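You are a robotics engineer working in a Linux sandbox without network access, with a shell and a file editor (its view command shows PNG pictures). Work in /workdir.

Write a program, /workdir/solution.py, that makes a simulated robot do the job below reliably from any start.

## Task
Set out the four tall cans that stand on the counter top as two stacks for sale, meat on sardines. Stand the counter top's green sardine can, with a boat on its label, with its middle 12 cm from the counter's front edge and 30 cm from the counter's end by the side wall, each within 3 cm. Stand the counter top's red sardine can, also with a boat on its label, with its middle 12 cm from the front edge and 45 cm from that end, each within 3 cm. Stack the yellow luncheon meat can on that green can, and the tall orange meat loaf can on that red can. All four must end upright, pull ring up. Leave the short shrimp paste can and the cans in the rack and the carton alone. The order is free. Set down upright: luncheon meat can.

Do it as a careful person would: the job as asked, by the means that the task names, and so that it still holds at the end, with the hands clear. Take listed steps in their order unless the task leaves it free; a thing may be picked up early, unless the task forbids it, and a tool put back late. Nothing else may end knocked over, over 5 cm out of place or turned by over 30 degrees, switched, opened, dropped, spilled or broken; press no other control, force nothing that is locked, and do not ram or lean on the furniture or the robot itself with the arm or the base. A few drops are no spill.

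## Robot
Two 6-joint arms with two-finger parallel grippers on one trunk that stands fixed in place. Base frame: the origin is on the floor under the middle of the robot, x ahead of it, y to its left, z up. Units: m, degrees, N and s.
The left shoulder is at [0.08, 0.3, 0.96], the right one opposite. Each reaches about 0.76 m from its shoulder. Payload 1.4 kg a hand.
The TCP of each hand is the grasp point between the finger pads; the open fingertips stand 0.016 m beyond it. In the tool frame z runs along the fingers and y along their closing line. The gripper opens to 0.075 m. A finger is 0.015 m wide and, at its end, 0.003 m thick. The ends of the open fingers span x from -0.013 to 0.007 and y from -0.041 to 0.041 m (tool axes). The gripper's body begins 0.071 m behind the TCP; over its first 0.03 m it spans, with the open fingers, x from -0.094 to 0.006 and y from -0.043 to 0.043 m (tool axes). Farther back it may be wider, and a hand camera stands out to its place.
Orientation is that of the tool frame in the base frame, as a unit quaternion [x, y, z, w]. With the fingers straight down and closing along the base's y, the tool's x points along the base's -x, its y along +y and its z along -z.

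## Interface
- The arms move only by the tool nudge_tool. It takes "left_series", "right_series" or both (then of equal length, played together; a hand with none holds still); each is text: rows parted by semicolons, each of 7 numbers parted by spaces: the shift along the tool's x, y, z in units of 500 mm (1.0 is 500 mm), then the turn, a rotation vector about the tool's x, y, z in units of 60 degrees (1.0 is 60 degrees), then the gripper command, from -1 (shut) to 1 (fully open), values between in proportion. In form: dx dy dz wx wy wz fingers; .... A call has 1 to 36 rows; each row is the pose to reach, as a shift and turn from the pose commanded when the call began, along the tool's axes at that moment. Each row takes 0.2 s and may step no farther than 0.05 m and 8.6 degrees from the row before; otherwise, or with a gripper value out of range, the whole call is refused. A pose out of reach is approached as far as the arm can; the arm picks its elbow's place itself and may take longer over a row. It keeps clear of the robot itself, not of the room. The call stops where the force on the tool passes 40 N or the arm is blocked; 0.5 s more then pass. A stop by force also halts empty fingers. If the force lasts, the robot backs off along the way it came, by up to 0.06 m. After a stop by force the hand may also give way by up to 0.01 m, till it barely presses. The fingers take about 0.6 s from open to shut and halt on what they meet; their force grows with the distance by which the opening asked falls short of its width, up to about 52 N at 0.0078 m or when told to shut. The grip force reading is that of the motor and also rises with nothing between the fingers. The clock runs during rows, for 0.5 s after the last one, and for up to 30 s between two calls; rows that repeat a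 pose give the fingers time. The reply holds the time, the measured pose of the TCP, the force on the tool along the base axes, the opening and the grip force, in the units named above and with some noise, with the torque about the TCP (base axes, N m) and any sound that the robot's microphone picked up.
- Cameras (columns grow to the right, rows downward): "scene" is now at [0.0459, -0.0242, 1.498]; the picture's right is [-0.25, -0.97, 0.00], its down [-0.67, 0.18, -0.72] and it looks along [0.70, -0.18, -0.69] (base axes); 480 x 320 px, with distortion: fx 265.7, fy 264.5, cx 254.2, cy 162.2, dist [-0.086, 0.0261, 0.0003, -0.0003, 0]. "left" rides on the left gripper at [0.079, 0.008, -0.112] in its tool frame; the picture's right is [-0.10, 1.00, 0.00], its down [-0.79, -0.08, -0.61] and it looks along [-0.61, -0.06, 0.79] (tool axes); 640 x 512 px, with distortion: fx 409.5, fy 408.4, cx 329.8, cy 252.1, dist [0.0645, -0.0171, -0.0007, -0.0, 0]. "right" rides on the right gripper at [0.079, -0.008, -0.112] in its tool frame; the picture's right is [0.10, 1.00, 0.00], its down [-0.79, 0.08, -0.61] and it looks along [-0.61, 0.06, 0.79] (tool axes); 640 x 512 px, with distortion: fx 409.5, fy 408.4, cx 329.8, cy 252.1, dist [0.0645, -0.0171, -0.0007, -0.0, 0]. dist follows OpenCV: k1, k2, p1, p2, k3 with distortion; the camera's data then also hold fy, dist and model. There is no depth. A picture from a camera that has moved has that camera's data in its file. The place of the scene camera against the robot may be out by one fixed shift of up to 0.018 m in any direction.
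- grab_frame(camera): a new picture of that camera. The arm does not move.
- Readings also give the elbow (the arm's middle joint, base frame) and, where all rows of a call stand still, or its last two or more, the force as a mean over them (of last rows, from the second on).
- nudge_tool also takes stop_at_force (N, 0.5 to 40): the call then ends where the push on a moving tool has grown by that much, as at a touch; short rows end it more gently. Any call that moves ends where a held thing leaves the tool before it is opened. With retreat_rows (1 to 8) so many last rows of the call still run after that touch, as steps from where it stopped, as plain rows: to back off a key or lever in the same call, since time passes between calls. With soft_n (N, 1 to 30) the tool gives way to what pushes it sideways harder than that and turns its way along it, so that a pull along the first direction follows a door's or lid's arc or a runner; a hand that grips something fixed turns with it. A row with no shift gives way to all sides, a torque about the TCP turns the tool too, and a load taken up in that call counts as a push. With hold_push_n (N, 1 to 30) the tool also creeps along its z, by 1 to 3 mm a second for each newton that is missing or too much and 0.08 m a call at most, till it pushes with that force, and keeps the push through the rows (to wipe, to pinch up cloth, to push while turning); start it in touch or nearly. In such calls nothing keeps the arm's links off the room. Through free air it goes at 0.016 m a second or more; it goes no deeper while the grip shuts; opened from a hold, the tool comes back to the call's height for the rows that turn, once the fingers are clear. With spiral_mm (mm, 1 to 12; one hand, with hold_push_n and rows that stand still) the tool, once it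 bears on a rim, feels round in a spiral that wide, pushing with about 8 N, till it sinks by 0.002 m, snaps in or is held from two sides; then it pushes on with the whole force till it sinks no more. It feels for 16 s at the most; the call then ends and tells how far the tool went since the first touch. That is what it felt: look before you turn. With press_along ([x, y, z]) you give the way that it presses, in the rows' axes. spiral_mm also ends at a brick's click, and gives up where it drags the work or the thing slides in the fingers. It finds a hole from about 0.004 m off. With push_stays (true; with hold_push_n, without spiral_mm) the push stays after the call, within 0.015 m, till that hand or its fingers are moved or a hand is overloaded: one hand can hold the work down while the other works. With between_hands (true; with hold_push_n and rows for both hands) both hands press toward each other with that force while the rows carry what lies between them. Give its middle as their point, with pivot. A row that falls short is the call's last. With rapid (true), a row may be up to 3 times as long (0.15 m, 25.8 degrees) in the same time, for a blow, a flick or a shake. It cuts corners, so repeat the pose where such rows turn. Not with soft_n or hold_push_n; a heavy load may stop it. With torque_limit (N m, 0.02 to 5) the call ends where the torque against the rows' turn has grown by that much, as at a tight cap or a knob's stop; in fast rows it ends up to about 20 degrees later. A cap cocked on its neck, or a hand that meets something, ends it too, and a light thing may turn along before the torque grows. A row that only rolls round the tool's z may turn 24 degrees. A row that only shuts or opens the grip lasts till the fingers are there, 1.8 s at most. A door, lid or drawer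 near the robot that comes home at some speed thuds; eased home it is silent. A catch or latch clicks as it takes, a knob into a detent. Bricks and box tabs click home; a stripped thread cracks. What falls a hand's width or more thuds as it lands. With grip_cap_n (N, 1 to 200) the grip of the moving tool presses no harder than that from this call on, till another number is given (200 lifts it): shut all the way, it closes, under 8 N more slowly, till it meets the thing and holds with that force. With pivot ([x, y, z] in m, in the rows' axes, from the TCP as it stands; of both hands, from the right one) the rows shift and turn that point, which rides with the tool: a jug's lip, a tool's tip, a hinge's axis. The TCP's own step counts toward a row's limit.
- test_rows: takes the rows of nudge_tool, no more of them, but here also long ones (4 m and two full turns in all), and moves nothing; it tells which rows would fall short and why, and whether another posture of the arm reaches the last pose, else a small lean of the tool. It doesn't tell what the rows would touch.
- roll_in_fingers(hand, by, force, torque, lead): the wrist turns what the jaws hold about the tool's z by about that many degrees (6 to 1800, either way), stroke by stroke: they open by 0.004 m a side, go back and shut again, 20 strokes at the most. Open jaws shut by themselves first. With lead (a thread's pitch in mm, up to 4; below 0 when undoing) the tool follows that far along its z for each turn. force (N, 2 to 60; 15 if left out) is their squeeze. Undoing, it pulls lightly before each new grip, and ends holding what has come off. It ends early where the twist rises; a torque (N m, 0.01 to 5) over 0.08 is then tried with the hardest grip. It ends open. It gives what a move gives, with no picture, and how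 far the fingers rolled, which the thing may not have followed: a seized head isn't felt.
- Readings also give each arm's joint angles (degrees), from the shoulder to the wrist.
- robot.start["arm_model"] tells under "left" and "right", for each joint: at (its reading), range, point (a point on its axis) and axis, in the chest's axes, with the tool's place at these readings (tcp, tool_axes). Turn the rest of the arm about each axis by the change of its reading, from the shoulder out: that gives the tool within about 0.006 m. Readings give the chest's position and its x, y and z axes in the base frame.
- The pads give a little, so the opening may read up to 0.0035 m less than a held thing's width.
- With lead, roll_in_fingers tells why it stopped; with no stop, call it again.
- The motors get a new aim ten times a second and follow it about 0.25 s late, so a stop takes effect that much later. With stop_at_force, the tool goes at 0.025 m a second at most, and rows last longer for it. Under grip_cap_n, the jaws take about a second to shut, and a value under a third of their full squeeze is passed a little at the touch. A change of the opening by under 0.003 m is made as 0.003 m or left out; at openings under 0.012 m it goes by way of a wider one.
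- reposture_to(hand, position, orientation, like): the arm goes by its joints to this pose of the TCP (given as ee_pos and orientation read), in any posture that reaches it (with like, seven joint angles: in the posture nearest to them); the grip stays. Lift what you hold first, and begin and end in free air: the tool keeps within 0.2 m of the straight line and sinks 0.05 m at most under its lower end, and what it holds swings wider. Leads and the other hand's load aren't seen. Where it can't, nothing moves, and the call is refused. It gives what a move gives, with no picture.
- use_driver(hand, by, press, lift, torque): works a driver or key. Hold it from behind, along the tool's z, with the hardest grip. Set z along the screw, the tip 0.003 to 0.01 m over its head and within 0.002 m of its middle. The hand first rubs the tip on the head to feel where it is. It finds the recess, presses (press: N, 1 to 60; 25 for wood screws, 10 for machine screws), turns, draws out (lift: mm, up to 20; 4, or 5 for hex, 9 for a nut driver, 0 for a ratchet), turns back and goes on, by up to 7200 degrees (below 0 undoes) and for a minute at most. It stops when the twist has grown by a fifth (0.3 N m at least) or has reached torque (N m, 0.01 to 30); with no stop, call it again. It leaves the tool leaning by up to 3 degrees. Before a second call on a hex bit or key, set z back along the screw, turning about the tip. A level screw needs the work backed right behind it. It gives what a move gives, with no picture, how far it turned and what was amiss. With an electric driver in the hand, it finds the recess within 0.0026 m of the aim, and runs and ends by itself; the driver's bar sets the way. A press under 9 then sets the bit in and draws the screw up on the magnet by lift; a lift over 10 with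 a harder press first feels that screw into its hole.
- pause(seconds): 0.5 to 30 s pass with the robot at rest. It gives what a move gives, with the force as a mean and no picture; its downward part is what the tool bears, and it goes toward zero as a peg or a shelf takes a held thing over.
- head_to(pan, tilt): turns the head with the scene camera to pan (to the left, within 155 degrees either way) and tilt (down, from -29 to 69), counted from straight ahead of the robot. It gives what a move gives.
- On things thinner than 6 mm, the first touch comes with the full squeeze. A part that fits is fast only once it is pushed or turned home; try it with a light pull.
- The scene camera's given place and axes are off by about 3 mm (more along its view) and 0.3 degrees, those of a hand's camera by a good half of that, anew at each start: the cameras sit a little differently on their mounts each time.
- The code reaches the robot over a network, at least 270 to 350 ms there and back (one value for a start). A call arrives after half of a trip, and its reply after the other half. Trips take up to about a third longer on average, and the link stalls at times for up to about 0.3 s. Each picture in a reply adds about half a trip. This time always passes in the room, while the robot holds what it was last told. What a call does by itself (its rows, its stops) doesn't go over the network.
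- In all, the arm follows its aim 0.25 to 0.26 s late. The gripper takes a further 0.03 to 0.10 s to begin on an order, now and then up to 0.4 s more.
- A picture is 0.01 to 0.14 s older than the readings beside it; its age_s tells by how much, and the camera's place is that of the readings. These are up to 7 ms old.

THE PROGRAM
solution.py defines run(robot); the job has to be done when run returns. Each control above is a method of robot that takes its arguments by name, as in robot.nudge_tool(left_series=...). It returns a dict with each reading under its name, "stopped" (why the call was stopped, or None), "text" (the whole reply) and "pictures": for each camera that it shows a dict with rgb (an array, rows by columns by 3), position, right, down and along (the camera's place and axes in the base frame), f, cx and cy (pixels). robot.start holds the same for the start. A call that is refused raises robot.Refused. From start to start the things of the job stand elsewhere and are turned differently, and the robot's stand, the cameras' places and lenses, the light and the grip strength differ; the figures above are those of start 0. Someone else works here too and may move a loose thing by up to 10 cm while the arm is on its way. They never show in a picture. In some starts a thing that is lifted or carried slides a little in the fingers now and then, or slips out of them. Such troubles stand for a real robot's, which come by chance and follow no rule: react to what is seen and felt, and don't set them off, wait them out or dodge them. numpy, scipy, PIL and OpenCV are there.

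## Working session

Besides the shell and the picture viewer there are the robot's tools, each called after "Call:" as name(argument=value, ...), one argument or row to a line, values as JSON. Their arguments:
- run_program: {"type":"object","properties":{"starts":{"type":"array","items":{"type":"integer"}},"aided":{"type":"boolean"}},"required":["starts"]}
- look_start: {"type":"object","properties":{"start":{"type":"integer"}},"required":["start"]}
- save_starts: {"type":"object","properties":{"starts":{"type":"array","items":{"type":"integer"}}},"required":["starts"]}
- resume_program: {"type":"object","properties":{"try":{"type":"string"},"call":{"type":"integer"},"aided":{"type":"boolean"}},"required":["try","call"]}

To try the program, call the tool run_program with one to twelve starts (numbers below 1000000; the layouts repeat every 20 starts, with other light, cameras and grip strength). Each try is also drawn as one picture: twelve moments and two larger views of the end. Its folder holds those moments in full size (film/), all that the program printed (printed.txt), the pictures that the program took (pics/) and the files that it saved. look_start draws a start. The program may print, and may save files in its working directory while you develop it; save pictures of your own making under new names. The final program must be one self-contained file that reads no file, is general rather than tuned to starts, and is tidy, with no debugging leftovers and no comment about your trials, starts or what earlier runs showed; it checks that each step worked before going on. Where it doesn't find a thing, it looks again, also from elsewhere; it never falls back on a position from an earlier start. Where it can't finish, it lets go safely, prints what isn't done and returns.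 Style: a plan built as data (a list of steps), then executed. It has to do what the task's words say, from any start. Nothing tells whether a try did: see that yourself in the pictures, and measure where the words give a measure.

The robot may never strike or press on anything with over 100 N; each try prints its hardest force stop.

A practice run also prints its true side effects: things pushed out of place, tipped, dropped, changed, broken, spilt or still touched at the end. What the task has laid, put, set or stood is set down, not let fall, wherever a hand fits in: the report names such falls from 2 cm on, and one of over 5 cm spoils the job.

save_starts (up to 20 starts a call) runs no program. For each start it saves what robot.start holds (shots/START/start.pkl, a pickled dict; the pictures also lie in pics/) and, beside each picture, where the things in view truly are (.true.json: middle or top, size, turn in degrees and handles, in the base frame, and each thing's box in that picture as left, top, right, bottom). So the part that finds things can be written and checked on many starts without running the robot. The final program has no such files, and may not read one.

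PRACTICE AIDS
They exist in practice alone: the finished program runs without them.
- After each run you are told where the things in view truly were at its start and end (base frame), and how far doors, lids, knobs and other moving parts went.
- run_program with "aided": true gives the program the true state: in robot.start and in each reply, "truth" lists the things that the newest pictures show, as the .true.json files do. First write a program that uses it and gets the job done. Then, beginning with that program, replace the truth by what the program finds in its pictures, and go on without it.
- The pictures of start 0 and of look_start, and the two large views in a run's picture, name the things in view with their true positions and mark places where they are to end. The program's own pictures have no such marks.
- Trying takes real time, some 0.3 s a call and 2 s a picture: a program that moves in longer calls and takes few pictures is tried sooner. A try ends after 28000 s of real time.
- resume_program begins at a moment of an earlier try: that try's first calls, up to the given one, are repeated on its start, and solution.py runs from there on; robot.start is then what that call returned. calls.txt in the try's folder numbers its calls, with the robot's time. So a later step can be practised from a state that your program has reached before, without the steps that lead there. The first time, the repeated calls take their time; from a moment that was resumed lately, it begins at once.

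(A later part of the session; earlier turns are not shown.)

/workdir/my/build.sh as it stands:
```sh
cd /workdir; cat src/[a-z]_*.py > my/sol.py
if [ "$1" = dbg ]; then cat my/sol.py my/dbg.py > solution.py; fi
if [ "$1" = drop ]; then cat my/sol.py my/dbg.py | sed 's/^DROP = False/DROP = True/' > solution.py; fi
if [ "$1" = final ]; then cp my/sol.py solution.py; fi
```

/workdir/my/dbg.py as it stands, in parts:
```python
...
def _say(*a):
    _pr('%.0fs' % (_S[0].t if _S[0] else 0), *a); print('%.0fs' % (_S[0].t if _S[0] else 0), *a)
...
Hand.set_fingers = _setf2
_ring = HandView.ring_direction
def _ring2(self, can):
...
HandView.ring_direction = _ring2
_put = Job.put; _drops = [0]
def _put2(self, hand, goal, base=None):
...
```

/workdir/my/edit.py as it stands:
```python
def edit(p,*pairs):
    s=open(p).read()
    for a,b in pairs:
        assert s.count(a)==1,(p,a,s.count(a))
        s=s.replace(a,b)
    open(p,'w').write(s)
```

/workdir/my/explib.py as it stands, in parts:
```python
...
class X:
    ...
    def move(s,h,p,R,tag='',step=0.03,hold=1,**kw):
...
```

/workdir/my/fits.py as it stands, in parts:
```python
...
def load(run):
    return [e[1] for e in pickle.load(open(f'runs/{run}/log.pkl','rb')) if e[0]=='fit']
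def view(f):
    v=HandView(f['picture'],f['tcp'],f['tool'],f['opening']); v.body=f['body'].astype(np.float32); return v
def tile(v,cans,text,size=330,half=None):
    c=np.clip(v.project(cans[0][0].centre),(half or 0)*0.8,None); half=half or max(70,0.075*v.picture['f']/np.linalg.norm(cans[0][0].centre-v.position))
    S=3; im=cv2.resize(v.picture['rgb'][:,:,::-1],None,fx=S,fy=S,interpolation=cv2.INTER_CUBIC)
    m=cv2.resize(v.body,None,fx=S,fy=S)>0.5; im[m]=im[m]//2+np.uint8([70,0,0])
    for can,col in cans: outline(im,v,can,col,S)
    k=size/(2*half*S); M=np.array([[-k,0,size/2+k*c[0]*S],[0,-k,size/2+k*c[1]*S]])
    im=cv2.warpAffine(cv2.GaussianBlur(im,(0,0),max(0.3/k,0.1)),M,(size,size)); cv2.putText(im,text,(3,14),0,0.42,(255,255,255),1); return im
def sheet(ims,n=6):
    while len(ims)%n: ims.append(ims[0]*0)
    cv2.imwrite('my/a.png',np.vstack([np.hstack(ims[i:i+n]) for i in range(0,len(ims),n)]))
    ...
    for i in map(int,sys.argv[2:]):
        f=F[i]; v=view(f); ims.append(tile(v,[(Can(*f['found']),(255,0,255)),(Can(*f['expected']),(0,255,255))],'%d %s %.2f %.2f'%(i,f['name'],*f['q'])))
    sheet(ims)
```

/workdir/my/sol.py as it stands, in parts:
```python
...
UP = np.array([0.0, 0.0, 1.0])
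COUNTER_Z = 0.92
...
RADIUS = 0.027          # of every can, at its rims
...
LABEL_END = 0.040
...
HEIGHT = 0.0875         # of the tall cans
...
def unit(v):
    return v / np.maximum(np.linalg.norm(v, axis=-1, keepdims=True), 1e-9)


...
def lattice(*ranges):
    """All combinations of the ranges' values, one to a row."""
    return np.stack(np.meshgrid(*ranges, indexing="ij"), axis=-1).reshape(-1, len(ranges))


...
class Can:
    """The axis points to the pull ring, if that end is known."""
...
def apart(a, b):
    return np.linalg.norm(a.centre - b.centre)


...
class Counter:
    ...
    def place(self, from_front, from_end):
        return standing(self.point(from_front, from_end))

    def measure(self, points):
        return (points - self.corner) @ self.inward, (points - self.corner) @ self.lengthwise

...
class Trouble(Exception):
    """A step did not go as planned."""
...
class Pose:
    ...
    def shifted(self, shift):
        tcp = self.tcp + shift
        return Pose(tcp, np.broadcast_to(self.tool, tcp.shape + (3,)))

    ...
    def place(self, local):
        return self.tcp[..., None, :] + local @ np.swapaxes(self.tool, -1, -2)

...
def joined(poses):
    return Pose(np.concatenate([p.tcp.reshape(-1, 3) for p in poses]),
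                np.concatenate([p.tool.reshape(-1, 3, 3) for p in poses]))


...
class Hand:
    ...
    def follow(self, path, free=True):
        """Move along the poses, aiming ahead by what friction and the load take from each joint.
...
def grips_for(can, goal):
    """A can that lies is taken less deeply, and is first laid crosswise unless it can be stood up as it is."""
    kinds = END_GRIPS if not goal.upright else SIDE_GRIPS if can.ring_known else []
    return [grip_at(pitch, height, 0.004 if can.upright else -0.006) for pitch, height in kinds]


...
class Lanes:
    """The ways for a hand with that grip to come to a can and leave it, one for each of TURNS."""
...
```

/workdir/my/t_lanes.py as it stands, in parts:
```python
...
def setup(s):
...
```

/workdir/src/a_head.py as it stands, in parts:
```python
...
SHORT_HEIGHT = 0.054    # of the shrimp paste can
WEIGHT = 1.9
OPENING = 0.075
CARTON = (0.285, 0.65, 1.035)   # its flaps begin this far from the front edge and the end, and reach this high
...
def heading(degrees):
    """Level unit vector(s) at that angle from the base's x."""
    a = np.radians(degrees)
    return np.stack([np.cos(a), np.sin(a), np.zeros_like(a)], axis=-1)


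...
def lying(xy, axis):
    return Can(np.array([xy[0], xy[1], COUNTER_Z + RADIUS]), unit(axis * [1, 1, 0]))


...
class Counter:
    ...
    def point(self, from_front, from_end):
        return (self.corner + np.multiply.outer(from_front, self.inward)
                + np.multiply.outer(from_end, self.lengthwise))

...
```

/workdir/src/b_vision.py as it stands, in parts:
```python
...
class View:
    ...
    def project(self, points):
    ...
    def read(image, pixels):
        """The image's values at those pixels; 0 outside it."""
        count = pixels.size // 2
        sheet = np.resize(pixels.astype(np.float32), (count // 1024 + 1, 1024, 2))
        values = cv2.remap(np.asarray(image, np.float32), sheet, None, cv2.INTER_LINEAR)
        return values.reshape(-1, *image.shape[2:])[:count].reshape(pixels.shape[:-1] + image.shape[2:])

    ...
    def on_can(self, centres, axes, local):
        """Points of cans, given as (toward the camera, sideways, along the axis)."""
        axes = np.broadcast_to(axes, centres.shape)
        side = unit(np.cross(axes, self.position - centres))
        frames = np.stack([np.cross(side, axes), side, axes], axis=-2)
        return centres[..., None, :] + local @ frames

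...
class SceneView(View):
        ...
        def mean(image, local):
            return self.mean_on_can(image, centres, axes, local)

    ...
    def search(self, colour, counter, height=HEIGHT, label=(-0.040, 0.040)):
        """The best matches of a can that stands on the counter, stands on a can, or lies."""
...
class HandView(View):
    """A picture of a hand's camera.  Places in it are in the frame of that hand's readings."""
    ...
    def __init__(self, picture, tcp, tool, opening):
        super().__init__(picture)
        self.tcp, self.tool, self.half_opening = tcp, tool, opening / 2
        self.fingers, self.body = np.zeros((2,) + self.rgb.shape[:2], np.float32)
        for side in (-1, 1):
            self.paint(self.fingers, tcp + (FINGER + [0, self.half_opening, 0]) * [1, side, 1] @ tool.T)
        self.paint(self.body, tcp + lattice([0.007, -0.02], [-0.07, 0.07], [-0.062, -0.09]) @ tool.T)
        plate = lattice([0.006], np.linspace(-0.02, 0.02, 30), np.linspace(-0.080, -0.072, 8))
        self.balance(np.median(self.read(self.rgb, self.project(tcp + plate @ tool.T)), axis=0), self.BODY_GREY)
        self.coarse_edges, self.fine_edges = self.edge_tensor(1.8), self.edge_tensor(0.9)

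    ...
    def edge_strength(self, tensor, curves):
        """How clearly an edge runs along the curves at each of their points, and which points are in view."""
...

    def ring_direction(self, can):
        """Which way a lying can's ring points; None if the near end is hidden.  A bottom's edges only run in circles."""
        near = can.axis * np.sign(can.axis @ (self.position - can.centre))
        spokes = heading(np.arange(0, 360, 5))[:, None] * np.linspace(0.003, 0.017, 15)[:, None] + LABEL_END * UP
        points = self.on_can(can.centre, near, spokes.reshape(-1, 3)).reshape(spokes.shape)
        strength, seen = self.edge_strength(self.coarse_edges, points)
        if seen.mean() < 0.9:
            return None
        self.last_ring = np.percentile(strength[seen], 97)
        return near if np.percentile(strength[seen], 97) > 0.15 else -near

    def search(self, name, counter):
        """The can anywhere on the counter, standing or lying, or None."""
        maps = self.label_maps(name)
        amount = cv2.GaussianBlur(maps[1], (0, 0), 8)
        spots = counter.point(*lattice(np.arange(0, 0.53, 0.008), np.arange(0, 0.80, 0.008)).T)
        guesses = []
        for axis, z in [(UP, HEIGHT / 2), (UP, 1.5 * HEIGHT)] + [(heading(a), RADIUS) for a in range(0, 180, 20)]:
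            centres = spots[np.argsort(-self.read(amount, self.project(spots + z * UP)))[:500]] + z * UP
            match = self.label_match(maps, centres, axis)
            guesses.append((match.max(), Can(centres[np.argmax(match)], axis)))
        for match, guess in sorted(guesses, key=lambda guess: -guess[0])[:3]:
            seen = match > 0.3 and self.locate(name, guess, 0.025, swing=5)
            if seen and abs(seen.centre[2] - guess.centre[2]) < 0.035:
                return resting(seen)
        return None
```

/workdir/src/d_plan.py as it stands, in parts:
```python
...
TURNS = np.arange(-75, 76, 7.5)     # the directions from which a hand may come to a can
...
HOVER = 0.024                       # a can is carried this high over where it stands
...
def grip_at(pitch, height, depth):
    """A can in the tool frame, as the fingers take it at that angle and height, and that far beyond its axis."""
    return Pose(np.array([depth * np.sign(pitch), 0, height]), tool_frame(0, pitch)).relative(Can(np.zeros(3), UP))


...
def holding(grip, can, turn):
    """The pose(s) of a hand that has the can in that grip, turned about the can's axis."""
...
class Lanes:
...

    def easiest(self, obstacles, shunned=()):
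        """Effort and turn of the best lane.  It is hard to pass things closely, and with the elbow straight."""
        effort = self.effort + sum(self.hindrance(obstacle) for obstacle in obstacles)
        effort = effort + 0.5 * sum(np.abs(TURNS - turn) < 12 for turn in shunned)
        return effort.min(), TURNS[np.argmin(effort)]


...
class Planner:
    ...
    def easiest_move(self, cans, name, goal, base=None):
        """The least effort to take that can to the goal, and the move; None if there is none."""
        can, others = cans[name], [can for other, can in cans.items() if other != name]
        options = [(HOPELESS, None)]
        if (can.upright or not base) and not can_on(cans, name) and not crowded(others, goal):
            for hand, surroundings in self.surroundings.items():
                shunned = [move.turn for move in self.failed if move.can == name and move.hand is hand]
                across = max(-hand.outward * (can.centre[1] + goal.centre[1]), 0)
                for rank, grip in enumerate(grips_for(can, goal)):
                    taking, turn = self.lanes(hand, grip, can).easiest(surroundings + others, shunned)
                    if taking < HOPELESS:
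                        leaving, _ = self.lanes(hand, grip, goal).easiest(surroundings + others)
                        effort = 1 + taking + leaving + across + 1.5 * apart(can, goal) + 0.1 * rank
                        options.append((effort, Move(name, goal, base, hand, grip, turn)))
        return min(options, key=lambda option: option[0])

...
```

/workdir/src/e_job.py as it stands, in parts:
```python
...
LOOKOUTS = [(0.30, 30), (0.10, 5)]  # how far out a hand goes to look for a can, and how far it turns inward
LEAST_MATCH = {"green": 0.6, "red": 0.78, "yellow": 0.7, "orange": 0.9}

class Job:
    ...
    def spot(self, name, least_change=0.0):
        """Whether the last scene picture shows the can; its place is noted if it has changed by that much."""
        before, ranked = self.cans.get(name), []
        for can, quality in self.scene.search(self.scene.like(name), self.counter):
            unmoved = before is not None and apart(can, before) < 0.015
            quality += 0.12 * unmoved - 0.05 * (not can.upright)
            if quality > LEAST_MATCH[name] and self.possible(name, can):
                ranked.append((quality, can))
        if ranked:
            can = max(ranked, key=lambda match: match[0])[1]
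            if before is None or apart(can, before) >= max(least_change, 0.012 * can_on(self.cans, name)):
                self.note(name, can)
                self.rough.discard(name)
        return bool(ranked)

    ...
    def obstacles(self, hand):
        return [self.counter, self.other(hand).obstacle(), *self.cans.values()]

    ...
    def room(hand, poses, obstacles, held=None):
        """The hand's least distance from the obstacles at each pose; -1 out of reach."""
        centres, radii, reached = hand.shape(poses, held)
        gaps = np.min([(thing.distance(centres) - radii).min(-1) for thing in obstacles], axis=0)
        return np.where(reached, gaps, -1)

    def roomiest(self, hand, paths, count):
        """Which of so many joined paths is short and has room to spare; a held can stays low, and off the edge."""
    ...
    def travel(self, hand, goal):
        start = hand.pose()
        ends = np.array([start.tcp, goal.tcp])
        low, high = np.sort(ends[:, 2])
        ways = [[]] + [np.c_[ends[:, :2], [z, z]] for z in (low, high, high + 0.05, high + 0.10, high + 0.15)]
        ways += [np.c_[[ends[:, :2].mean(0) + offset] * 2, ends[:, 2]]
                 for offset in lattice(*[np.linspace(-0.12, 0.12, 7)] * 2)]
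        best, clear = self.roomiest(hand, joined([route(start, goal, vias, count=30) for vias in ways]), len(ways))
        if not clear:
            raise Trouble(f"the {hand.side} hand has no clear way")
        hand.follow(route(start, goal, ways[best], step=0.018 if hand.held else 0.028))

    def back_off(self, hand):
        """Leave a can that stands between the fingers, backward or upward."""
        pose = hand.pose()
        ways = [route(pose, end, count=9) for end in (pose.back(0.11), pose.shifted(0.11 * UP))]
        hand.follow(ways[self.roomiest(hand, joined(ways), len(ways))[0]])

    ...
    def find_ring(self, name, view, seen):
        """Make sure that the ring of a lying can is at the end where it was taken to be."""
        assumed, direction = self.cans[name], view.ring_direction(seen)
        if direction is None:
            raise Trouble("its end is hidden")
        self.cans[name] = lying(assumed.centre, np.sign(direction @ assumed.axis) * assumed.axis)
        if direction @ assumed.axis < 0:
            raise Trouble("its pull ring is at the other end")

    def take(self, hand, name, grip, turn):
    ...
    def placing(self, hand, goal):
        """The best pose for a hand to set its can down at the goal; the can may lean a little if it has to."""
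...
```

```bash
cd /workdir; python3 - <<'EOF'
import sys; sys.path.insert(0,'my')
from edit import edit
edit('src/e_job.py',
('''            quality += 0.12 * unmoved - 0.05 * (not can.upright)
''','''            quality += 0.12 * unmoved + 0.08 * (can.centre[2] > COUNTER_Z + HEIGHT) - 0.05 * (not can.upright)
'''),
('"orange": 0.9}','"orange": 0.87}'),
('''        ways = [[]] + [np.c_[ends[:, :2], [z, z]] for z in (low, high, high + 0.05, high + 0.10, high + 0.15)]
''','''        ahead = unit(np.array([start.tool[:, 2], goal.tool[:, 2]]) * [1, 1, 0])
        ways = [[]] + [np.c_[ends[:, :2], [z, z]] for z in (low, *np.linspace(high, high + 0.2, 5))]
        ways += [ends - ahead * backs[:, None] for backs in lattice(*[[0.04, 0.10, 0.16]] * 2)]
'''),
('''        hand.follow(ways[self.roomiest(hand, joined(ways), len(ways))[0]])''',
'''        hand.follow(ways[self.roomiest(hand, joined(ways), len(ways))[0]], free=False)'''))
edit('src/d_plan.py',
('''                shunned = [move.turn for move in self.failed if move.can == name and move.hand is hand]
''','''                failed = [move for move in self.failed if move.can == name and move.hand is hand]
                setbacks = 0.4 * sum(apart(move.goal, goal) < RADIUS for move in failed[1:])
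'''),
('.easiest(surroundings + others, shunned)','.easiest(surroundings + others, failed)'),
('effort = 1 + taking + leaving + across + 1.5','effort = 1 + taking + leaving + setbacks + across + 1.5'),
('def easiest(self, obstacles, shunned=()):','def easiest(self, obstacles, failed=()):'),
('sum(np.abs(TURNS - turn) < 12 for turn in shunned)','sum(np.abs(TURNS - move.turn) < 12 for move in failed)'))
EOF
sh my/build.sh; cat > /tmp/t.py <<'EOF'
import sys; sys.path.insert(0,'my')
from t_lanes import *
J=setup(15); C=J.counter; h=J.hands[0]
J.cans.update(red=C.place(.126,.447),orange=C.place(.126,.447).above,yellow=C.place(.264,.32)); g=C.place(.205,.631); del J.cans['green']
grip=grip_at(55,0.007,0.004); h.held=grip
p=holding(grip,g,-30.).shifted(HOVER*UP); h.readings['left_ee_pos']=p.tcp; h.readings['left_orientation']=Rotation.from_matrix(p.tool).as_quat()
goal=J.placing(h,C.place(.12,.3)).shifted(HOVER*UP)
h.follow=lambda path,free=True: print(np.round(np.c_[np.array(C.measure(path.tcp)).T,path.tcp[:,2],J.room(h,path,J.obstacles(h),h.held)][::3]*1000))
J.travel(h,goal)
EOF
python3 /tmp/t.py
```

```text
[[208. 629. 995.  24.]
 [166. 638. 995.  24.]
 [136. 595. 995.  24.]
 [106. 551. 995.  24.]
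 [ 75. 508. 995.  24.]
 [ 45. 464. 995.  24.]
 [ 15. 421. 995.  24.]
 [-14. 378. 995.  24.]
 [ 32. 351. 995.  24.]
 [ 78. 325. 995.  24.]
 [123. 298. 995.  24.]]
```

```bash
cd /workdir; sh my/build.sh drop
```

```text
(no output)
```

Call:
run_program(
  starts=[23,35,12,18,6],
  aided=true,
)

```text
start 23: the program ran to its end; ended at 1021 s after 467 calls; force stops 0; side effects: none; picture: runs/016_start23/film.png
truly, at the start (base frame, m): boat-label sardine can middle [0.537, -0.115, 0.964], turned 22.0 degrees; boat-label sardine can middle [0.534, 0.229, 0.964], turned -143.0 degrees; luncheon meat can middle [0.574, 0.001, 0.964], turned -26.0 degrees; meat loaf can middle [0.587, 0.106, 0.964], turned -63.0 degrees; card drawer middle [0.498, 0.582, 0.848], slid to 0.0 (shut 0.0, open 0.28); price card middle [0.68, -0.2, 0.92], turned -82.0 degrees; sardine carton front flap middle [0.643, 0.55, 0.983], turned to 248.0 degrees (shut 0.0, open 252.0); cloth drawer middle [0.498, 0.009, 0.848], slid to 0.0 (shut 0.0, open 0.28)
truly, at the end (base frame, m): boat-label sardine can middle [0.457, -0.03, 0.964], turned -29.0 degrees; counter top top [0.62, 0.3, 0.92], turned -90.0 degrees; boat-label sardine can middle [0.464, 0.138, 0.964], turned -127.0 degrees; luncheon meat can middle [0.459, -0.031, 1.051], turned 18.0 degrees; meat loaf can middle [0.464, 0.137, 1.051], turned 76.0 degrees; card drawer middle [0.498, 0.582, 0.848], slid to 0.0 (shut 0.0, open 0.28); sardine carton front flap middle [0.643, 0.55, 0.983], turned to 248.0 degrees (shut 0.0, open 252.0); price card middle [0.68, -0.2, 0.92], turned -82.0 degrees
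truly, parts that move: card drawer slides from 0 (shut) to 280 (open) mm: 0 at the start, 0 to 0 on the way, 0 at the end; sardine carton front flap turns from 0 (shut) to 252 (open) degrees: 248 at the start, 248 to 248 on the way, 248 at the end; cloth drawer slides from 0 (shut) to 280 (open) mm: 0 at the start, 0 to 0 on the way, 0 at the end; sardine carton right flap turns from 0 (shut) to 194 (open) degrees: 186 at the start, 186 to 186 on the way, 186 at the end
161s DROP orange
Could not move the meat loaf can: the meat loaf can is not in the fingers.
Could not move the luncheon meat can: the left hand has no clear way.
Could not set the can down there: the left hand has no clear way.
Could not set the can down there: there is no room where the can is to go.
Could not set the can down there: there is no room where the can is to go.
429s RING 0.075 far
Could not move the meat loaf can: its pull ring is at the other end.
Could not move the meat loaf can: the left hand has no clear way.
488s    TRUE moved orange [552.0, 44.0, 947.0] -> [546.0, 47.0, 947.0] 90
Both stacks stand.
END t 1020 green [-1.0, -12.0] red [6.0, 6.0] y-g [2.0, -1.0, 87.0] o-r [0.0, -1.0, 87.0] [0, 0, 0, 0]

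start 35: the program ran to its end; ended at 911 s after 397 calls; force stops 0; side effects: red front tipped; picture: runs/016_start35/film.png
truly, at the start (base frame, m): boat-label sardine can middle [0.545, -0.135, 0.964], turned -126.0 degrees; counter top top [0.62, 0.25, 0.92], turned -90.0 degrees; boat-label sardine can middle [0.576, 0.173, 0.964], turned -15.0 degrees; luncheon meat can middle [0.6, -0.048, 0.964], turned -143.0 degrees; meat loaf can middle [0.599, 0.07, 0.964], turned 44.0 degrees; card drawer middle [0.498, 0.532, 0.848], slid to 0.0 (shut 0.0, open 0.28); sardine carton front flap middle [0.643, 0.5, 0.983], turned to 248.0 degrees (shut 0.0, open 252.0); cloth drawer middle [0.498, -0.041, 0.848], slid to 0.0 (shut 0.0, open 0.28)
truly, at the end (base frame, m): boat-label sardine can middle [0.465, -0.078, 0.964], turned -164.0 degrees; counter top top [0.62, 0.25, 0.92], turned -90.0 degrees; boat-label sardine can middle [0.466, 0.077, 0.964], turned 174.0 degrees; luncheon meat can middle [0.465, -0.08, 1.051], turned -172.0 degrees; meat loaf can middle [0.466, 0.077, 1.051], turned -49.0 degrees; card drawer middle [0.498, 0.532, 0.848], slid to 0.0 (shut 0.0, open 0.28); sardine carton front flap middle [0.643, 0.5, 0.983], turned to 248.0 degrees (shut 0.0, open 252.0); price card middle [0.68, -0.25, 0.92], turned -82.0 degrees
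truly, parts that move: card drawer slides from 0 (shut) to 280 (open) mm: 0 at the start, 0 to 0 on the way, 0 at the end; sardine carton front flap turns from 0 (shut) to 252 (open) degrees: 248 at the start, 248 to 248 on the way, 248 at the end; cloth drawer slides from 0 (shut) to 280 (open) mm: 0 at the start, 0 to 0 on the way, 0 at the end; sardine carton right flap turns from 0 (shut) to 194 (open) degrees: 186 at the start, 186 to 186 on the way, 186 at the end
160s DROP orange
165s    TRUE moved red [463.0, 75.0, 964.0] -> [367.0, 75.0, 952.0] 82
168s    TRUE moved red [367.0, 75.0, 952.0] -> [377.0, 78.0, 947.0] 90
Could not move the meat loaf can: the meat loaf can is not in the fingers.
289s RING 0.13 far
433s RING 0.287 near
Could not move the meat loaf can: its pull ring is at the other end.
Both stacks stand.
END t 911 green [7.0, -10.0] red [8.0, -5.0] y-g [0.0, -2.0, 87.0] o-r [0.0, 0.0, 87.0] [0, 180, 0, 0]

start 12: the program ran to its end; ended at 285 s after 130 calls; force stops 0; side effects: luncheon top b4 tipped; luncheon top b4 was dropped, not set down; picture: runs/016_start12/film.png
truly, at the start (base frame, m): boat-label sardine can middle [0.547, -0.066, 0.964], turned 79.0 degrees; counter top top [0.62, 0.35, 0.92], turned -90.0 degrees; boat-label sardine can middle [0.525, 0.25, 0.964], turned 124.0 degrees; luncheon meat can middle [0.577, 0.035, 0.964], turned -152.0 degrees; meat loaf can middle [0.58, 0.17, 0.964], turned -90.0 degrees; card drawer middle [0.498, 0.632, 0.848], slid to 0.0 (shut 0.0, open 0.28); price card middle [0.68, -0.15, 0.92], turned -82.0 degrees; sardine carton front flap middle [0.643, 0.6, 0.983], turned to 248.0 degrees (shut 0.0, open 252.0)
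truly, at the end (base frame, m): boat-label sardine can middle [0.46, 0.04, 0.964], turned 71.0 degrees; counter top top [0.62, 0.35, 0.92], turned -90.0 degrees; boat-label sardine can middle [0.465, 0.174, 0.964], turned 133.0 degrees; luncheon meat can middle [0.645, 0.001, 0.947], turned 125.0 degrees; meat loaf can middle [0.463, 0.171, 1.051], turned -52.0 degrees
truly, parts that move: card drawer slides from 0 (shut) to 280 (open) mm: 0 at the start, 0 to 0 on the way, 0 at the end; sardine carton front flap turns from 0 (shut) to 252 (open) degrees: 248 at the start, 248 to 248 on the way, 248 at the end; cloth drawer slides from 0 (shut) to 280 (open) mm: 0 at the start, 0 to 0 on the way, 0 at the end; sardine carton right flap turns from 0 (shut) to 194 (open) degrees: 186 at the start, 186 to 186 on the way, 186 at the end
150s    TRUE moved yellow [577.0, 35.0, 964.0] -> [602.0, -5.0, 964.0] 0
150s    TRUE moved yellow [602.0, -5.0, 964.0] -> [613.0, -23.0, 964.0] 0
Could not move the luncheon meat can: the right hand's camera does not see the luncheon meat can.
190s DROP yellow
Could not move the luncheon meat can: the luncheon meat can is not in the fingers.
Not done: stack the luncheon meat can on the green sardine can.
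END t 284 green [2.0, 8.0] red [7.0, -8.0] y-g [185.0, -39.0, -17.0] o-r [-2.0, -3.0, 87.0] [0, 0, 90, 0]

start 18: the program ran to its end; ended at 700 s after 316 calls; force stops 0; side effects: none; picture: runs/016_start18/film.png
truly, at the start (base frame, m): boat-label sardine can middle [0.538, -0.131, 0.964], turned -163.0 degrees; counter top top [0.62, 0.25, 0.92], turned -90.0 degrees; boat-label sardine can middle [0.53, 0.187, 0.964], turned -14.0 degrees; luncheon meat can middle [0.565, -0.032, 0.964], turned -73.0 degrees; meat loaf can middle [0.589, 0.079, 0.964], turned -43.0 degrees; card drawer middle [0.498, 0.532, 0.848], slid to 0.0 (shut 0.0, open 0.28); sardine carton front flap middle [0.643, 0.5, 0.983], turned to 248.0 degrees (shut 0.0, open 252.0); cloth drawer middle [0.498, -0.041, 0.848], slid to 0.0 (shut 0.0, open 0.28); sardine carton right flap middle [0.755, 0.329, 1.017], turned to 186.0 degrees (shut 0.0, open 194.0)
truly, at the end (base frame, m): boat-label sardine can middle [0.466, -0.07, 0.964], turned -164.0 degrees; counter top top [0.62, 0.25, 0.92], turned -90.0 degrees; boat-label sardine can middle [0.465, 0.078, 0.964], turned -15.0 degrees; luncheon meat can middle [0.466, -0.075, 1.051], turned 53.0 degrees; meat loaf can middle [0.467, 0.077, 1.051], turned -14.0 degrees; card drawer middle [0.498, 0.532, 0.848], slid to 0.0 (shut 0.0, open 0.28); sardine carton front flap middle [0.643, 0.5, 0.983], turned to 248.0 degrees (shut 0.0, open 252.0); price card middle [0.68, -0.25, 0.92], turned -82.0 degrees
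truly, parts that move: card drawer slides from 0 (shut) to 280 (open) mm: 0 at the start, 0 to 0 on the way, 0 at the end; sardine carton front flap turns from 0 (shut) to 252 (open) degrees: 248 at the start, 248 to 248 on the way, 248 at the end; cloth drawer slides from 0 (shut) to 280 (open) mm: 0 at the start, 0 to 0 on the way, 0 at the end; sardine carton right flap turns from 0 (shut) to 194 (open) degrees: 186 at the start, 186 to 186 on the way, 186 at the end
161s DROP yellow
Could not move the luncheon meat can: the luncheon meat can is not in the fingers.
210s DROP yellow
Could not move the luncheon meat can: the luncheon meat can is not in the fingers.
332s RING 0.169 near
Could not move the luncheon meat can: its pull ring is at the other end.
Both stacks stand.
END t 699 green [8.0, -2.0] red [7.0, -4.0] y-g [0.0, -5.0, 87.0] o-r [2.0, -1.0, 87.0] [0, 0, 0, 0]

start 6: the program ran to its end; ended at 839 s after 386 calls; force stops 0; side effects: none; picture: runs/016_start6/film.png
truly, at the start (base frame, m): boat-label sardine can middle [0.603, -0.104, 0.964], turned -149.0 degrees; counter top top [0.67, 0.3, 0.92], turned -90.0 degrees; boat-label sardine can middle [0.59, 0.22, 0.964], turned -90.0 degrees; luncheon meat can middle [0.645, -0.008, 0.964], turned -82.0 degrees; meat loaf can middle [0.644, 0.132, 0.964], turned 118.0 degrees; card drawer middle [0.548, 0.582, 0.848], slid to 0.0 (shut 0.0, open 0.28); cloth drawer middle [0.548, 0.009, 0.848], slid to 0.0 (shut 0.0, open 0.28); price card middle [0.73, -0.2, 0.92], turned -82.0 degrees; spray bottle middle [0.57, 0.14, 0.61], turned -90.0 degrees
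truly, at the end (base frame, m): boat-label sardine can middle [0.512, -0.029, 0.964], turned -146.0 degrees; counter top top [0.67, 0.3, 0.92], turned -90.0 degrees; boat-label sardine can middle [0.514, 0.123, 0.964], turned -92.0 degrees; luncheon meat can middle [0.514, -0.029, 1.051], turned -10.0 degrees; meat loaf can middle [0.516, 0.124, 1.051], turned 133.0 degrees
truly, parts that move: card drawer slides from 0 (shut) to 280 (open) mm: 0 at the start, 0 to 0 on the way, 0 at the end; cloth drawer slides from 0 (shut) to 280 (open) mm: 0 at the start, 0 to 0 on the way, 0 at the end; sardine carton right flap turns from 0 (shut) to 194 (open) degrees: 186 at the start, 186 to 186 on the way, 186 at the end; sardine carton front flap turns from 0 (shut) to 252 (open) degrees: 248 at the start, 248 to 248 on the way, 248 at the end
30s    TRUE moved green [603.0, -104.0, 964.0] -> [548.0, -65.0, 964.0] 0
Could not move the green sardine can: the right hand's camera does not see the green sardine can.
132s DROP yellow
Could not move the luncheon meat can: the left hand fell short of its aim.
200s DROP yellow
Could not move the luncheon meat can: the left hand fell short of its aim.
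319s DROP yellow
Could not move the luncheon meat can: the luncheon meat can is not in the fingers.
423s RING 0.084 far
Could not move the luncheon meat can: its pull ring is at the other end.
Both stacks stand.
END t 838 green [4.0, -11.0] red [6.0, -9.0] y-g [2.0, 0.0, 87.0] o-r [2.0, 1.0, 87.0] [0, 0, 0, 0]
```

```bash
cd /workdir; cat > my/rings2.py <<'EOF'
import sys,glob,pickle; sys.path.insert(0,'my')
from fits import *
out=[]
for p in sorted(glob.glob('runs/01[1-9]*/log.pkl')+glob.glob('runs/02*/log.pkl')):
    for f in [e[1] for e in pickle.load(open(p,'rb')) if e[0]=='fit']:
        c=Can(*f['found'])
        if not c.upright and f['ok'] and f['opening']>0.07 and f['q'][1]>0.2:
            d=np.array(f['picture']['position'])-c.centre
            if abs(unit(d)@c.axis)>0.6 and 0.225<np.linalg.norm(d)<0.275: f['run']=p.split('/')[1]; out.append(f)
pickle.dump(out,open('my/ends.pkl','wb'))
ims=[]
for i,f in enumerate(out):
    v=view(f); c=Can(*f['found']); near=c.axis*np.sign(c.axis@(v.position-c.centre))
    g=lattice(*[np.linspace(-.03,.03,150)]*2,[LABEL_END]); im=v.read(v.rgb,v.project(v.on_can(c.centre,near,g))).reshape(150,150,3)
    im=np.ascontiguousarray((np.clip(im,0,1)[:,:,::-1]*255).astype(np.uint8)); v.last_ring=-1; v.ring_direction(c)
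    cv2.putText(im,'%d %s %.2f'%(i,f['name'][0],v.last_ring),(3,12),0,0.45,(255,255,255),1); ims.append(im)
sheet(ims,8)
EOF
python3 my/rings2.py
```

```text
(no output)
```

View /workdir/my/a.png

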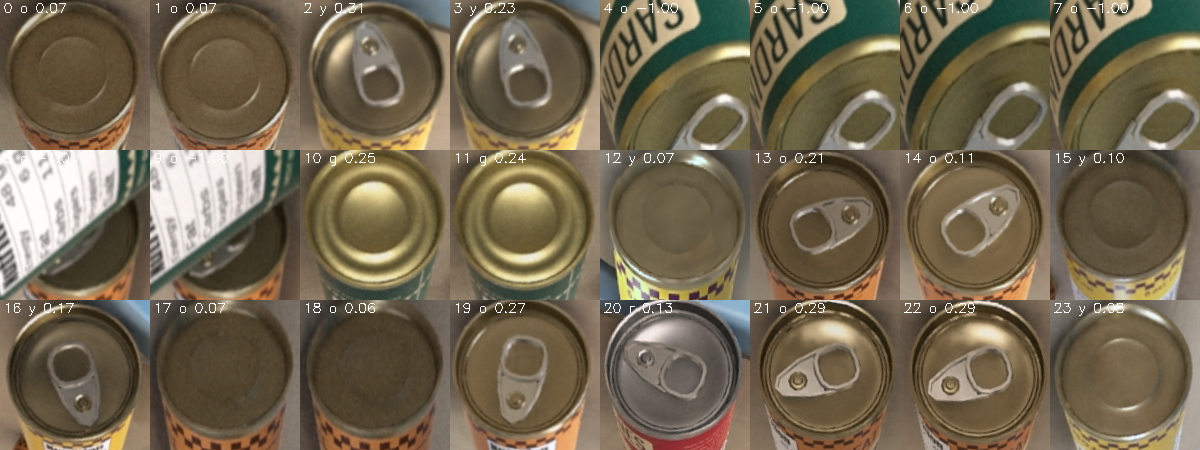

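```bash
cd /workdir; cat > my/t_ring.py <<'EOF'
import sys,pickle; sys.path.insert(0,'my')
from fits import *
E=pickle.load(open('my/ends.pkl','rb'))
lid={2,3,13,14,16,19,20,21,22}; skip={4,5,6,7,8,9}
def score(v,c,T,lines,mode):
    near=c.axis*np.sign(c.axis@(v.position-c.centre))
    curves=np.array([np.linspace(a,b,10) for a,b in lines])*0.001
    turns=Rotation.from_euler('z',np.arange(0,360,4)[:,None],degrees=True).as_matrix()
    sh=lattice(*[np.linspace(-.003,.003,7)]*2,[LABEL_END])
    local=(curves.reshape(-1,3)@turns)[:,None]+sh[:,None]
    pts=v.on_can(c.centre,near,local.reshape(-1,3)).reshape(-1,*curves.shape)
    s,seen=v.edge_strength(T,pts); s=s.mean(-1)
    return (s.mean(-1) if mode else s.min(-1)).max()
sides=[((3,s*7.5,0),(16,s*5,0)) for s in (1,-1)]; long=[((-8,s*8.2,0),(14,s*5.8,0)) for s in (1,-1)]; bar=[((1,-5,0),(1,5,0))]
V=[(view(f),Can(*f['found']),i in lid) for i,f in enumerate(E) if i not in skip]
for nm,L in (('sides',sides),('long',long),('sides+bar',sides+bar),('long+bar',long+bar)):
  for t in ('fine_edges','coarse_edges'):
    for mode in (0,1):
        r=[(score(v,c,getattr(v,t),L,mode),l) for v,c,l in V]
        print(nm,t,mode,'lid',np.round(sorted(x for x,l in r if l),2)[:4].tolist(),'bottom',np.round(sorted(x for x,l in r if not l),2)[-4:].tolist())
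EOF
python3 my/t_ring.py | sed 's/0000[0-9]*//g; s/9999[0-9]*//g'
```

```text
sides fine_edges 0 lid [0.21, 0.22, 0.26, 0.28] bottom [0.05, 0.08, 0.1, 0.12]
sides fine_edges 1 lid [0.28, 0.28, 0.29, 0.3] bottom [0.12, 0.12, 0.22, 0.22]
sides coarse_edges 0 lid [0.23, 0.25, 0.27, 0.28] bottom [0.05, 0.1, 0.16, 0.18]
sides coarse_edges 1 lid [0.26, 0.27, 0.3, 0.3] bottom [0.11, 0.15, 0.26, 0.28]
long fine_edges 0 lid [0.21, 0.21, 0.21, 0.22] bottom [0.04, 0.05, 0.13, 0.15]
long fine_edges 1 lid [0.24, 0.26, 0.26, 0.27] bottom [0.08, 0.13, 0.22, 0.23]
long coarse_edges 0 lid [0.21, 0.21, 0.22, 0.22] bottom [0.04, 0.06, 0.17, 0.17]
long coarse_edges 1 lid [0.24, 0.26, 0.26, 0.28] bottom [0.09, 0.12, 0.27, 0.27]
sides+bar fine_edges 0 lid [0.19, 0.19, 0.21, 0.24] bottom [0.03, 0.04, 0.04, 0.06]
sides+bar fine_edges 1 lid [0.25, 0.27, 0.28, 0.29] bottom [0.08, 0.08, 0.13, 0.13]
sides+bar coarse_edges 0 lid [0.17, 0.22, 0.25, 0.25] bottom [0.04, 0.04, 0.06, 0.07]
sides+bar coarse_edges 1 lid [0.23, 0.28, 0.29, 0.3] bottom [0.06, 0.11, 0.14, 0.15]
long+bar fine_edges 0 lid [0.15, 0.21, 0.21, 0.21] bottom [0.02, 0.03, 0.03, 0.04]
long+bar fine_edges 1 lid [0.22, 0.27, 0.28, 0.3] bottom [0.06, 0.09, 0.13, 0.14]
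long+bar coarse_edges 0 lid [0.14, 0.19, 0.2, 0.21] bottom [0.03, 0.03, 0.03, 0.03]
long+bar coarse_edges 1 lid [0.2, 0.27, 0.29, 0.29] bottom [0.06, 0.08, 0.14, 0.15]
```

```bash
cd /workdir; python3 - <<'EOF'
import sys; sys.path.insert(0,'my')
from edit import edit
s=open('src/b_vision.py').read()
a=s.index('    def ring_direction'); b=s.index('    def search(self, name, counter)')
s=s[:a]+'''    def ring_match(self, can, end):
        """How clearly the straight edges of a pull ring show on that end of the can; None if it is hidden."""
        edges = np.linspace(RING_EDGES[:, 0], RING_EDGES[:, 1], 10, axis=1)
        turns = Rotation.from_rotvec(np.outer(np.arange(0, 360, 4), UP), degrees=True).as_matrix()
        middles = lattice(*[np.linspace(-0.003, 0.003, 7)] * 2, [LABEL_END])
        local = (edges.reshape(-1, 3) @ turns)[:, None] + middles[:, None]
        points = self.on_can(can.centre, end, local.reshape(-1, 3)).reshape(-1, *edges.shape)
        strength, seen = self.edge_strength(self.fine_edges, points)
        return strength.mean(-1).min(-1).max() if seen.mean() > 0.9 else None

'''+s[b:]
open('src/b_vision.py','w').write(s)
edit('src/a_head.py',('''WEIGHT = 1.9
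''','''# The sides and the crossbar of a pull ring, from the middle of the lid.
RING_EDGES = 0.001 * np.array([[[3, 7.5, 0], [16, 5, 0]], [[3, -7.5, 0], [16, -5, 0]], [[1, -5, 0], [1, 5, 0]]])
WEIGHT = 1.9
'''))
edit('src/e_job.py',('''        assumed, direction = self.cans[name], view.ring_direction(seen)
        if direction is None:
            raise Trouble("its end is hidden")
        self.cans[name] = lying(assumed.centre, np.sign(direction @ assumed.axis) * assumed.axis)
        if direction @ assumed.axis < 0:
            raise Trouble("its pull ring is at the other end")
''','''        assumed, near = self.cans[name], np.sign(seen.axis @ (view.position - seen.centre))
        match = view.ring_match(seen, near * seen.axis)
        if match is None:
            raise Trouble("its end is hidden")
        ring = near if match > 0.12 else -near
        self.cans[name] = lying(assumed.centre, ring * assumed.axis)
        if ring < 0:
            raise Trouble("its pull ring is at the other end")
'''))
s=open('my/dbg.py').read()
a=s.index('_ring = HandView'); b=s.index('_put = Job.put')
s=s[:a]+'''_ring = HandView.ring_match
def _ring2(self, can, end):
    r = _ring(self, can, end); _say('RING', r and round(float(r), 3))
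    return r
HandView.ring_match = _ring2
'''+s[b:]
open('my/dbg.py','w').write(s)
EOF
sh my/build.sh; grep GLANCE runs/016_start12/trace.txt | tail -2 | cut -c1-200; cat > /tmp/t.py <<'EOF'
import sys; sys.path.insert(0,'my')
from t_lanes import *
J=setup(12); C=J.counter
for end in (0.27,0.42):
 for front in (0.2,0.25,0.30,0.35):
  o=''
  for a in range(0,180,15):
    c=lying(C.point(front,end),heading(a)); e=min(Lanes(h,g,c).easiest([C])[0] for h in J.hands for g in grips_for(c,c))
    o+=' %4.1f'%min(e,99)
  print(end,front,o)
EOF
python3 /tmp/t.py
```

```text
GLANCE 0.0 unseen set() {'orange': ([244.9, 441.9], 963), 'green': ([122.8, 309.7], 963), 'red': ([126.9, 445.7], 963), 'yellow': ([310.1, 273.9], 947)}
GLANCE 0.0 unseen set() {'green': ([122.4, 309.7], 963), 'yellow': ([309.8, 270.5], 947), 'orange': ([126.4, 442.7], 1051)}
0.27 0.2   0.2  0.2  0.2  0.2  0.2  0.7  0.6  0.6  0.2  0.2  0.2  0.2
0.27 0.25   0.5  0.2  0.2  0.2  0.7  1.8  3.0  1.6  0.6  0.2  0.2  0.2
0.27 0.3   3.1  3.3 20.0 20.0  3.4 20.0 20.0 20.0  3.1  3.5 20.0 20.0
0.27 0.35  20.0 20.0 20.0 20.0 20.0 20.0 20.0 20.0 20.0 20.0 20.0 20.0
0.42 0.2   0.2  0.2  0.2  0.6  0.6  2.1  0.6  0.6  0.2  0.2  0.2  0.2
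0.42 0.25   0.2  0.2  0.6  0.6  1.6  3.1  1.6  0.6  0.2  0.2  0.2  0.2
0.42 0.3   0.2  0.2  0.6  1.6  3.1 20.0  3.4  1.7  0.7  0.2  0.2  0.2
0.42 0.35   3.3  3.0  3.1 20.0 20.0 20.0 20.0 20.0  3.2  3.0  3.1 20.0
```

```bash
cd /workdir; sh my/build.sh dbg
```

```text
(no output)
```

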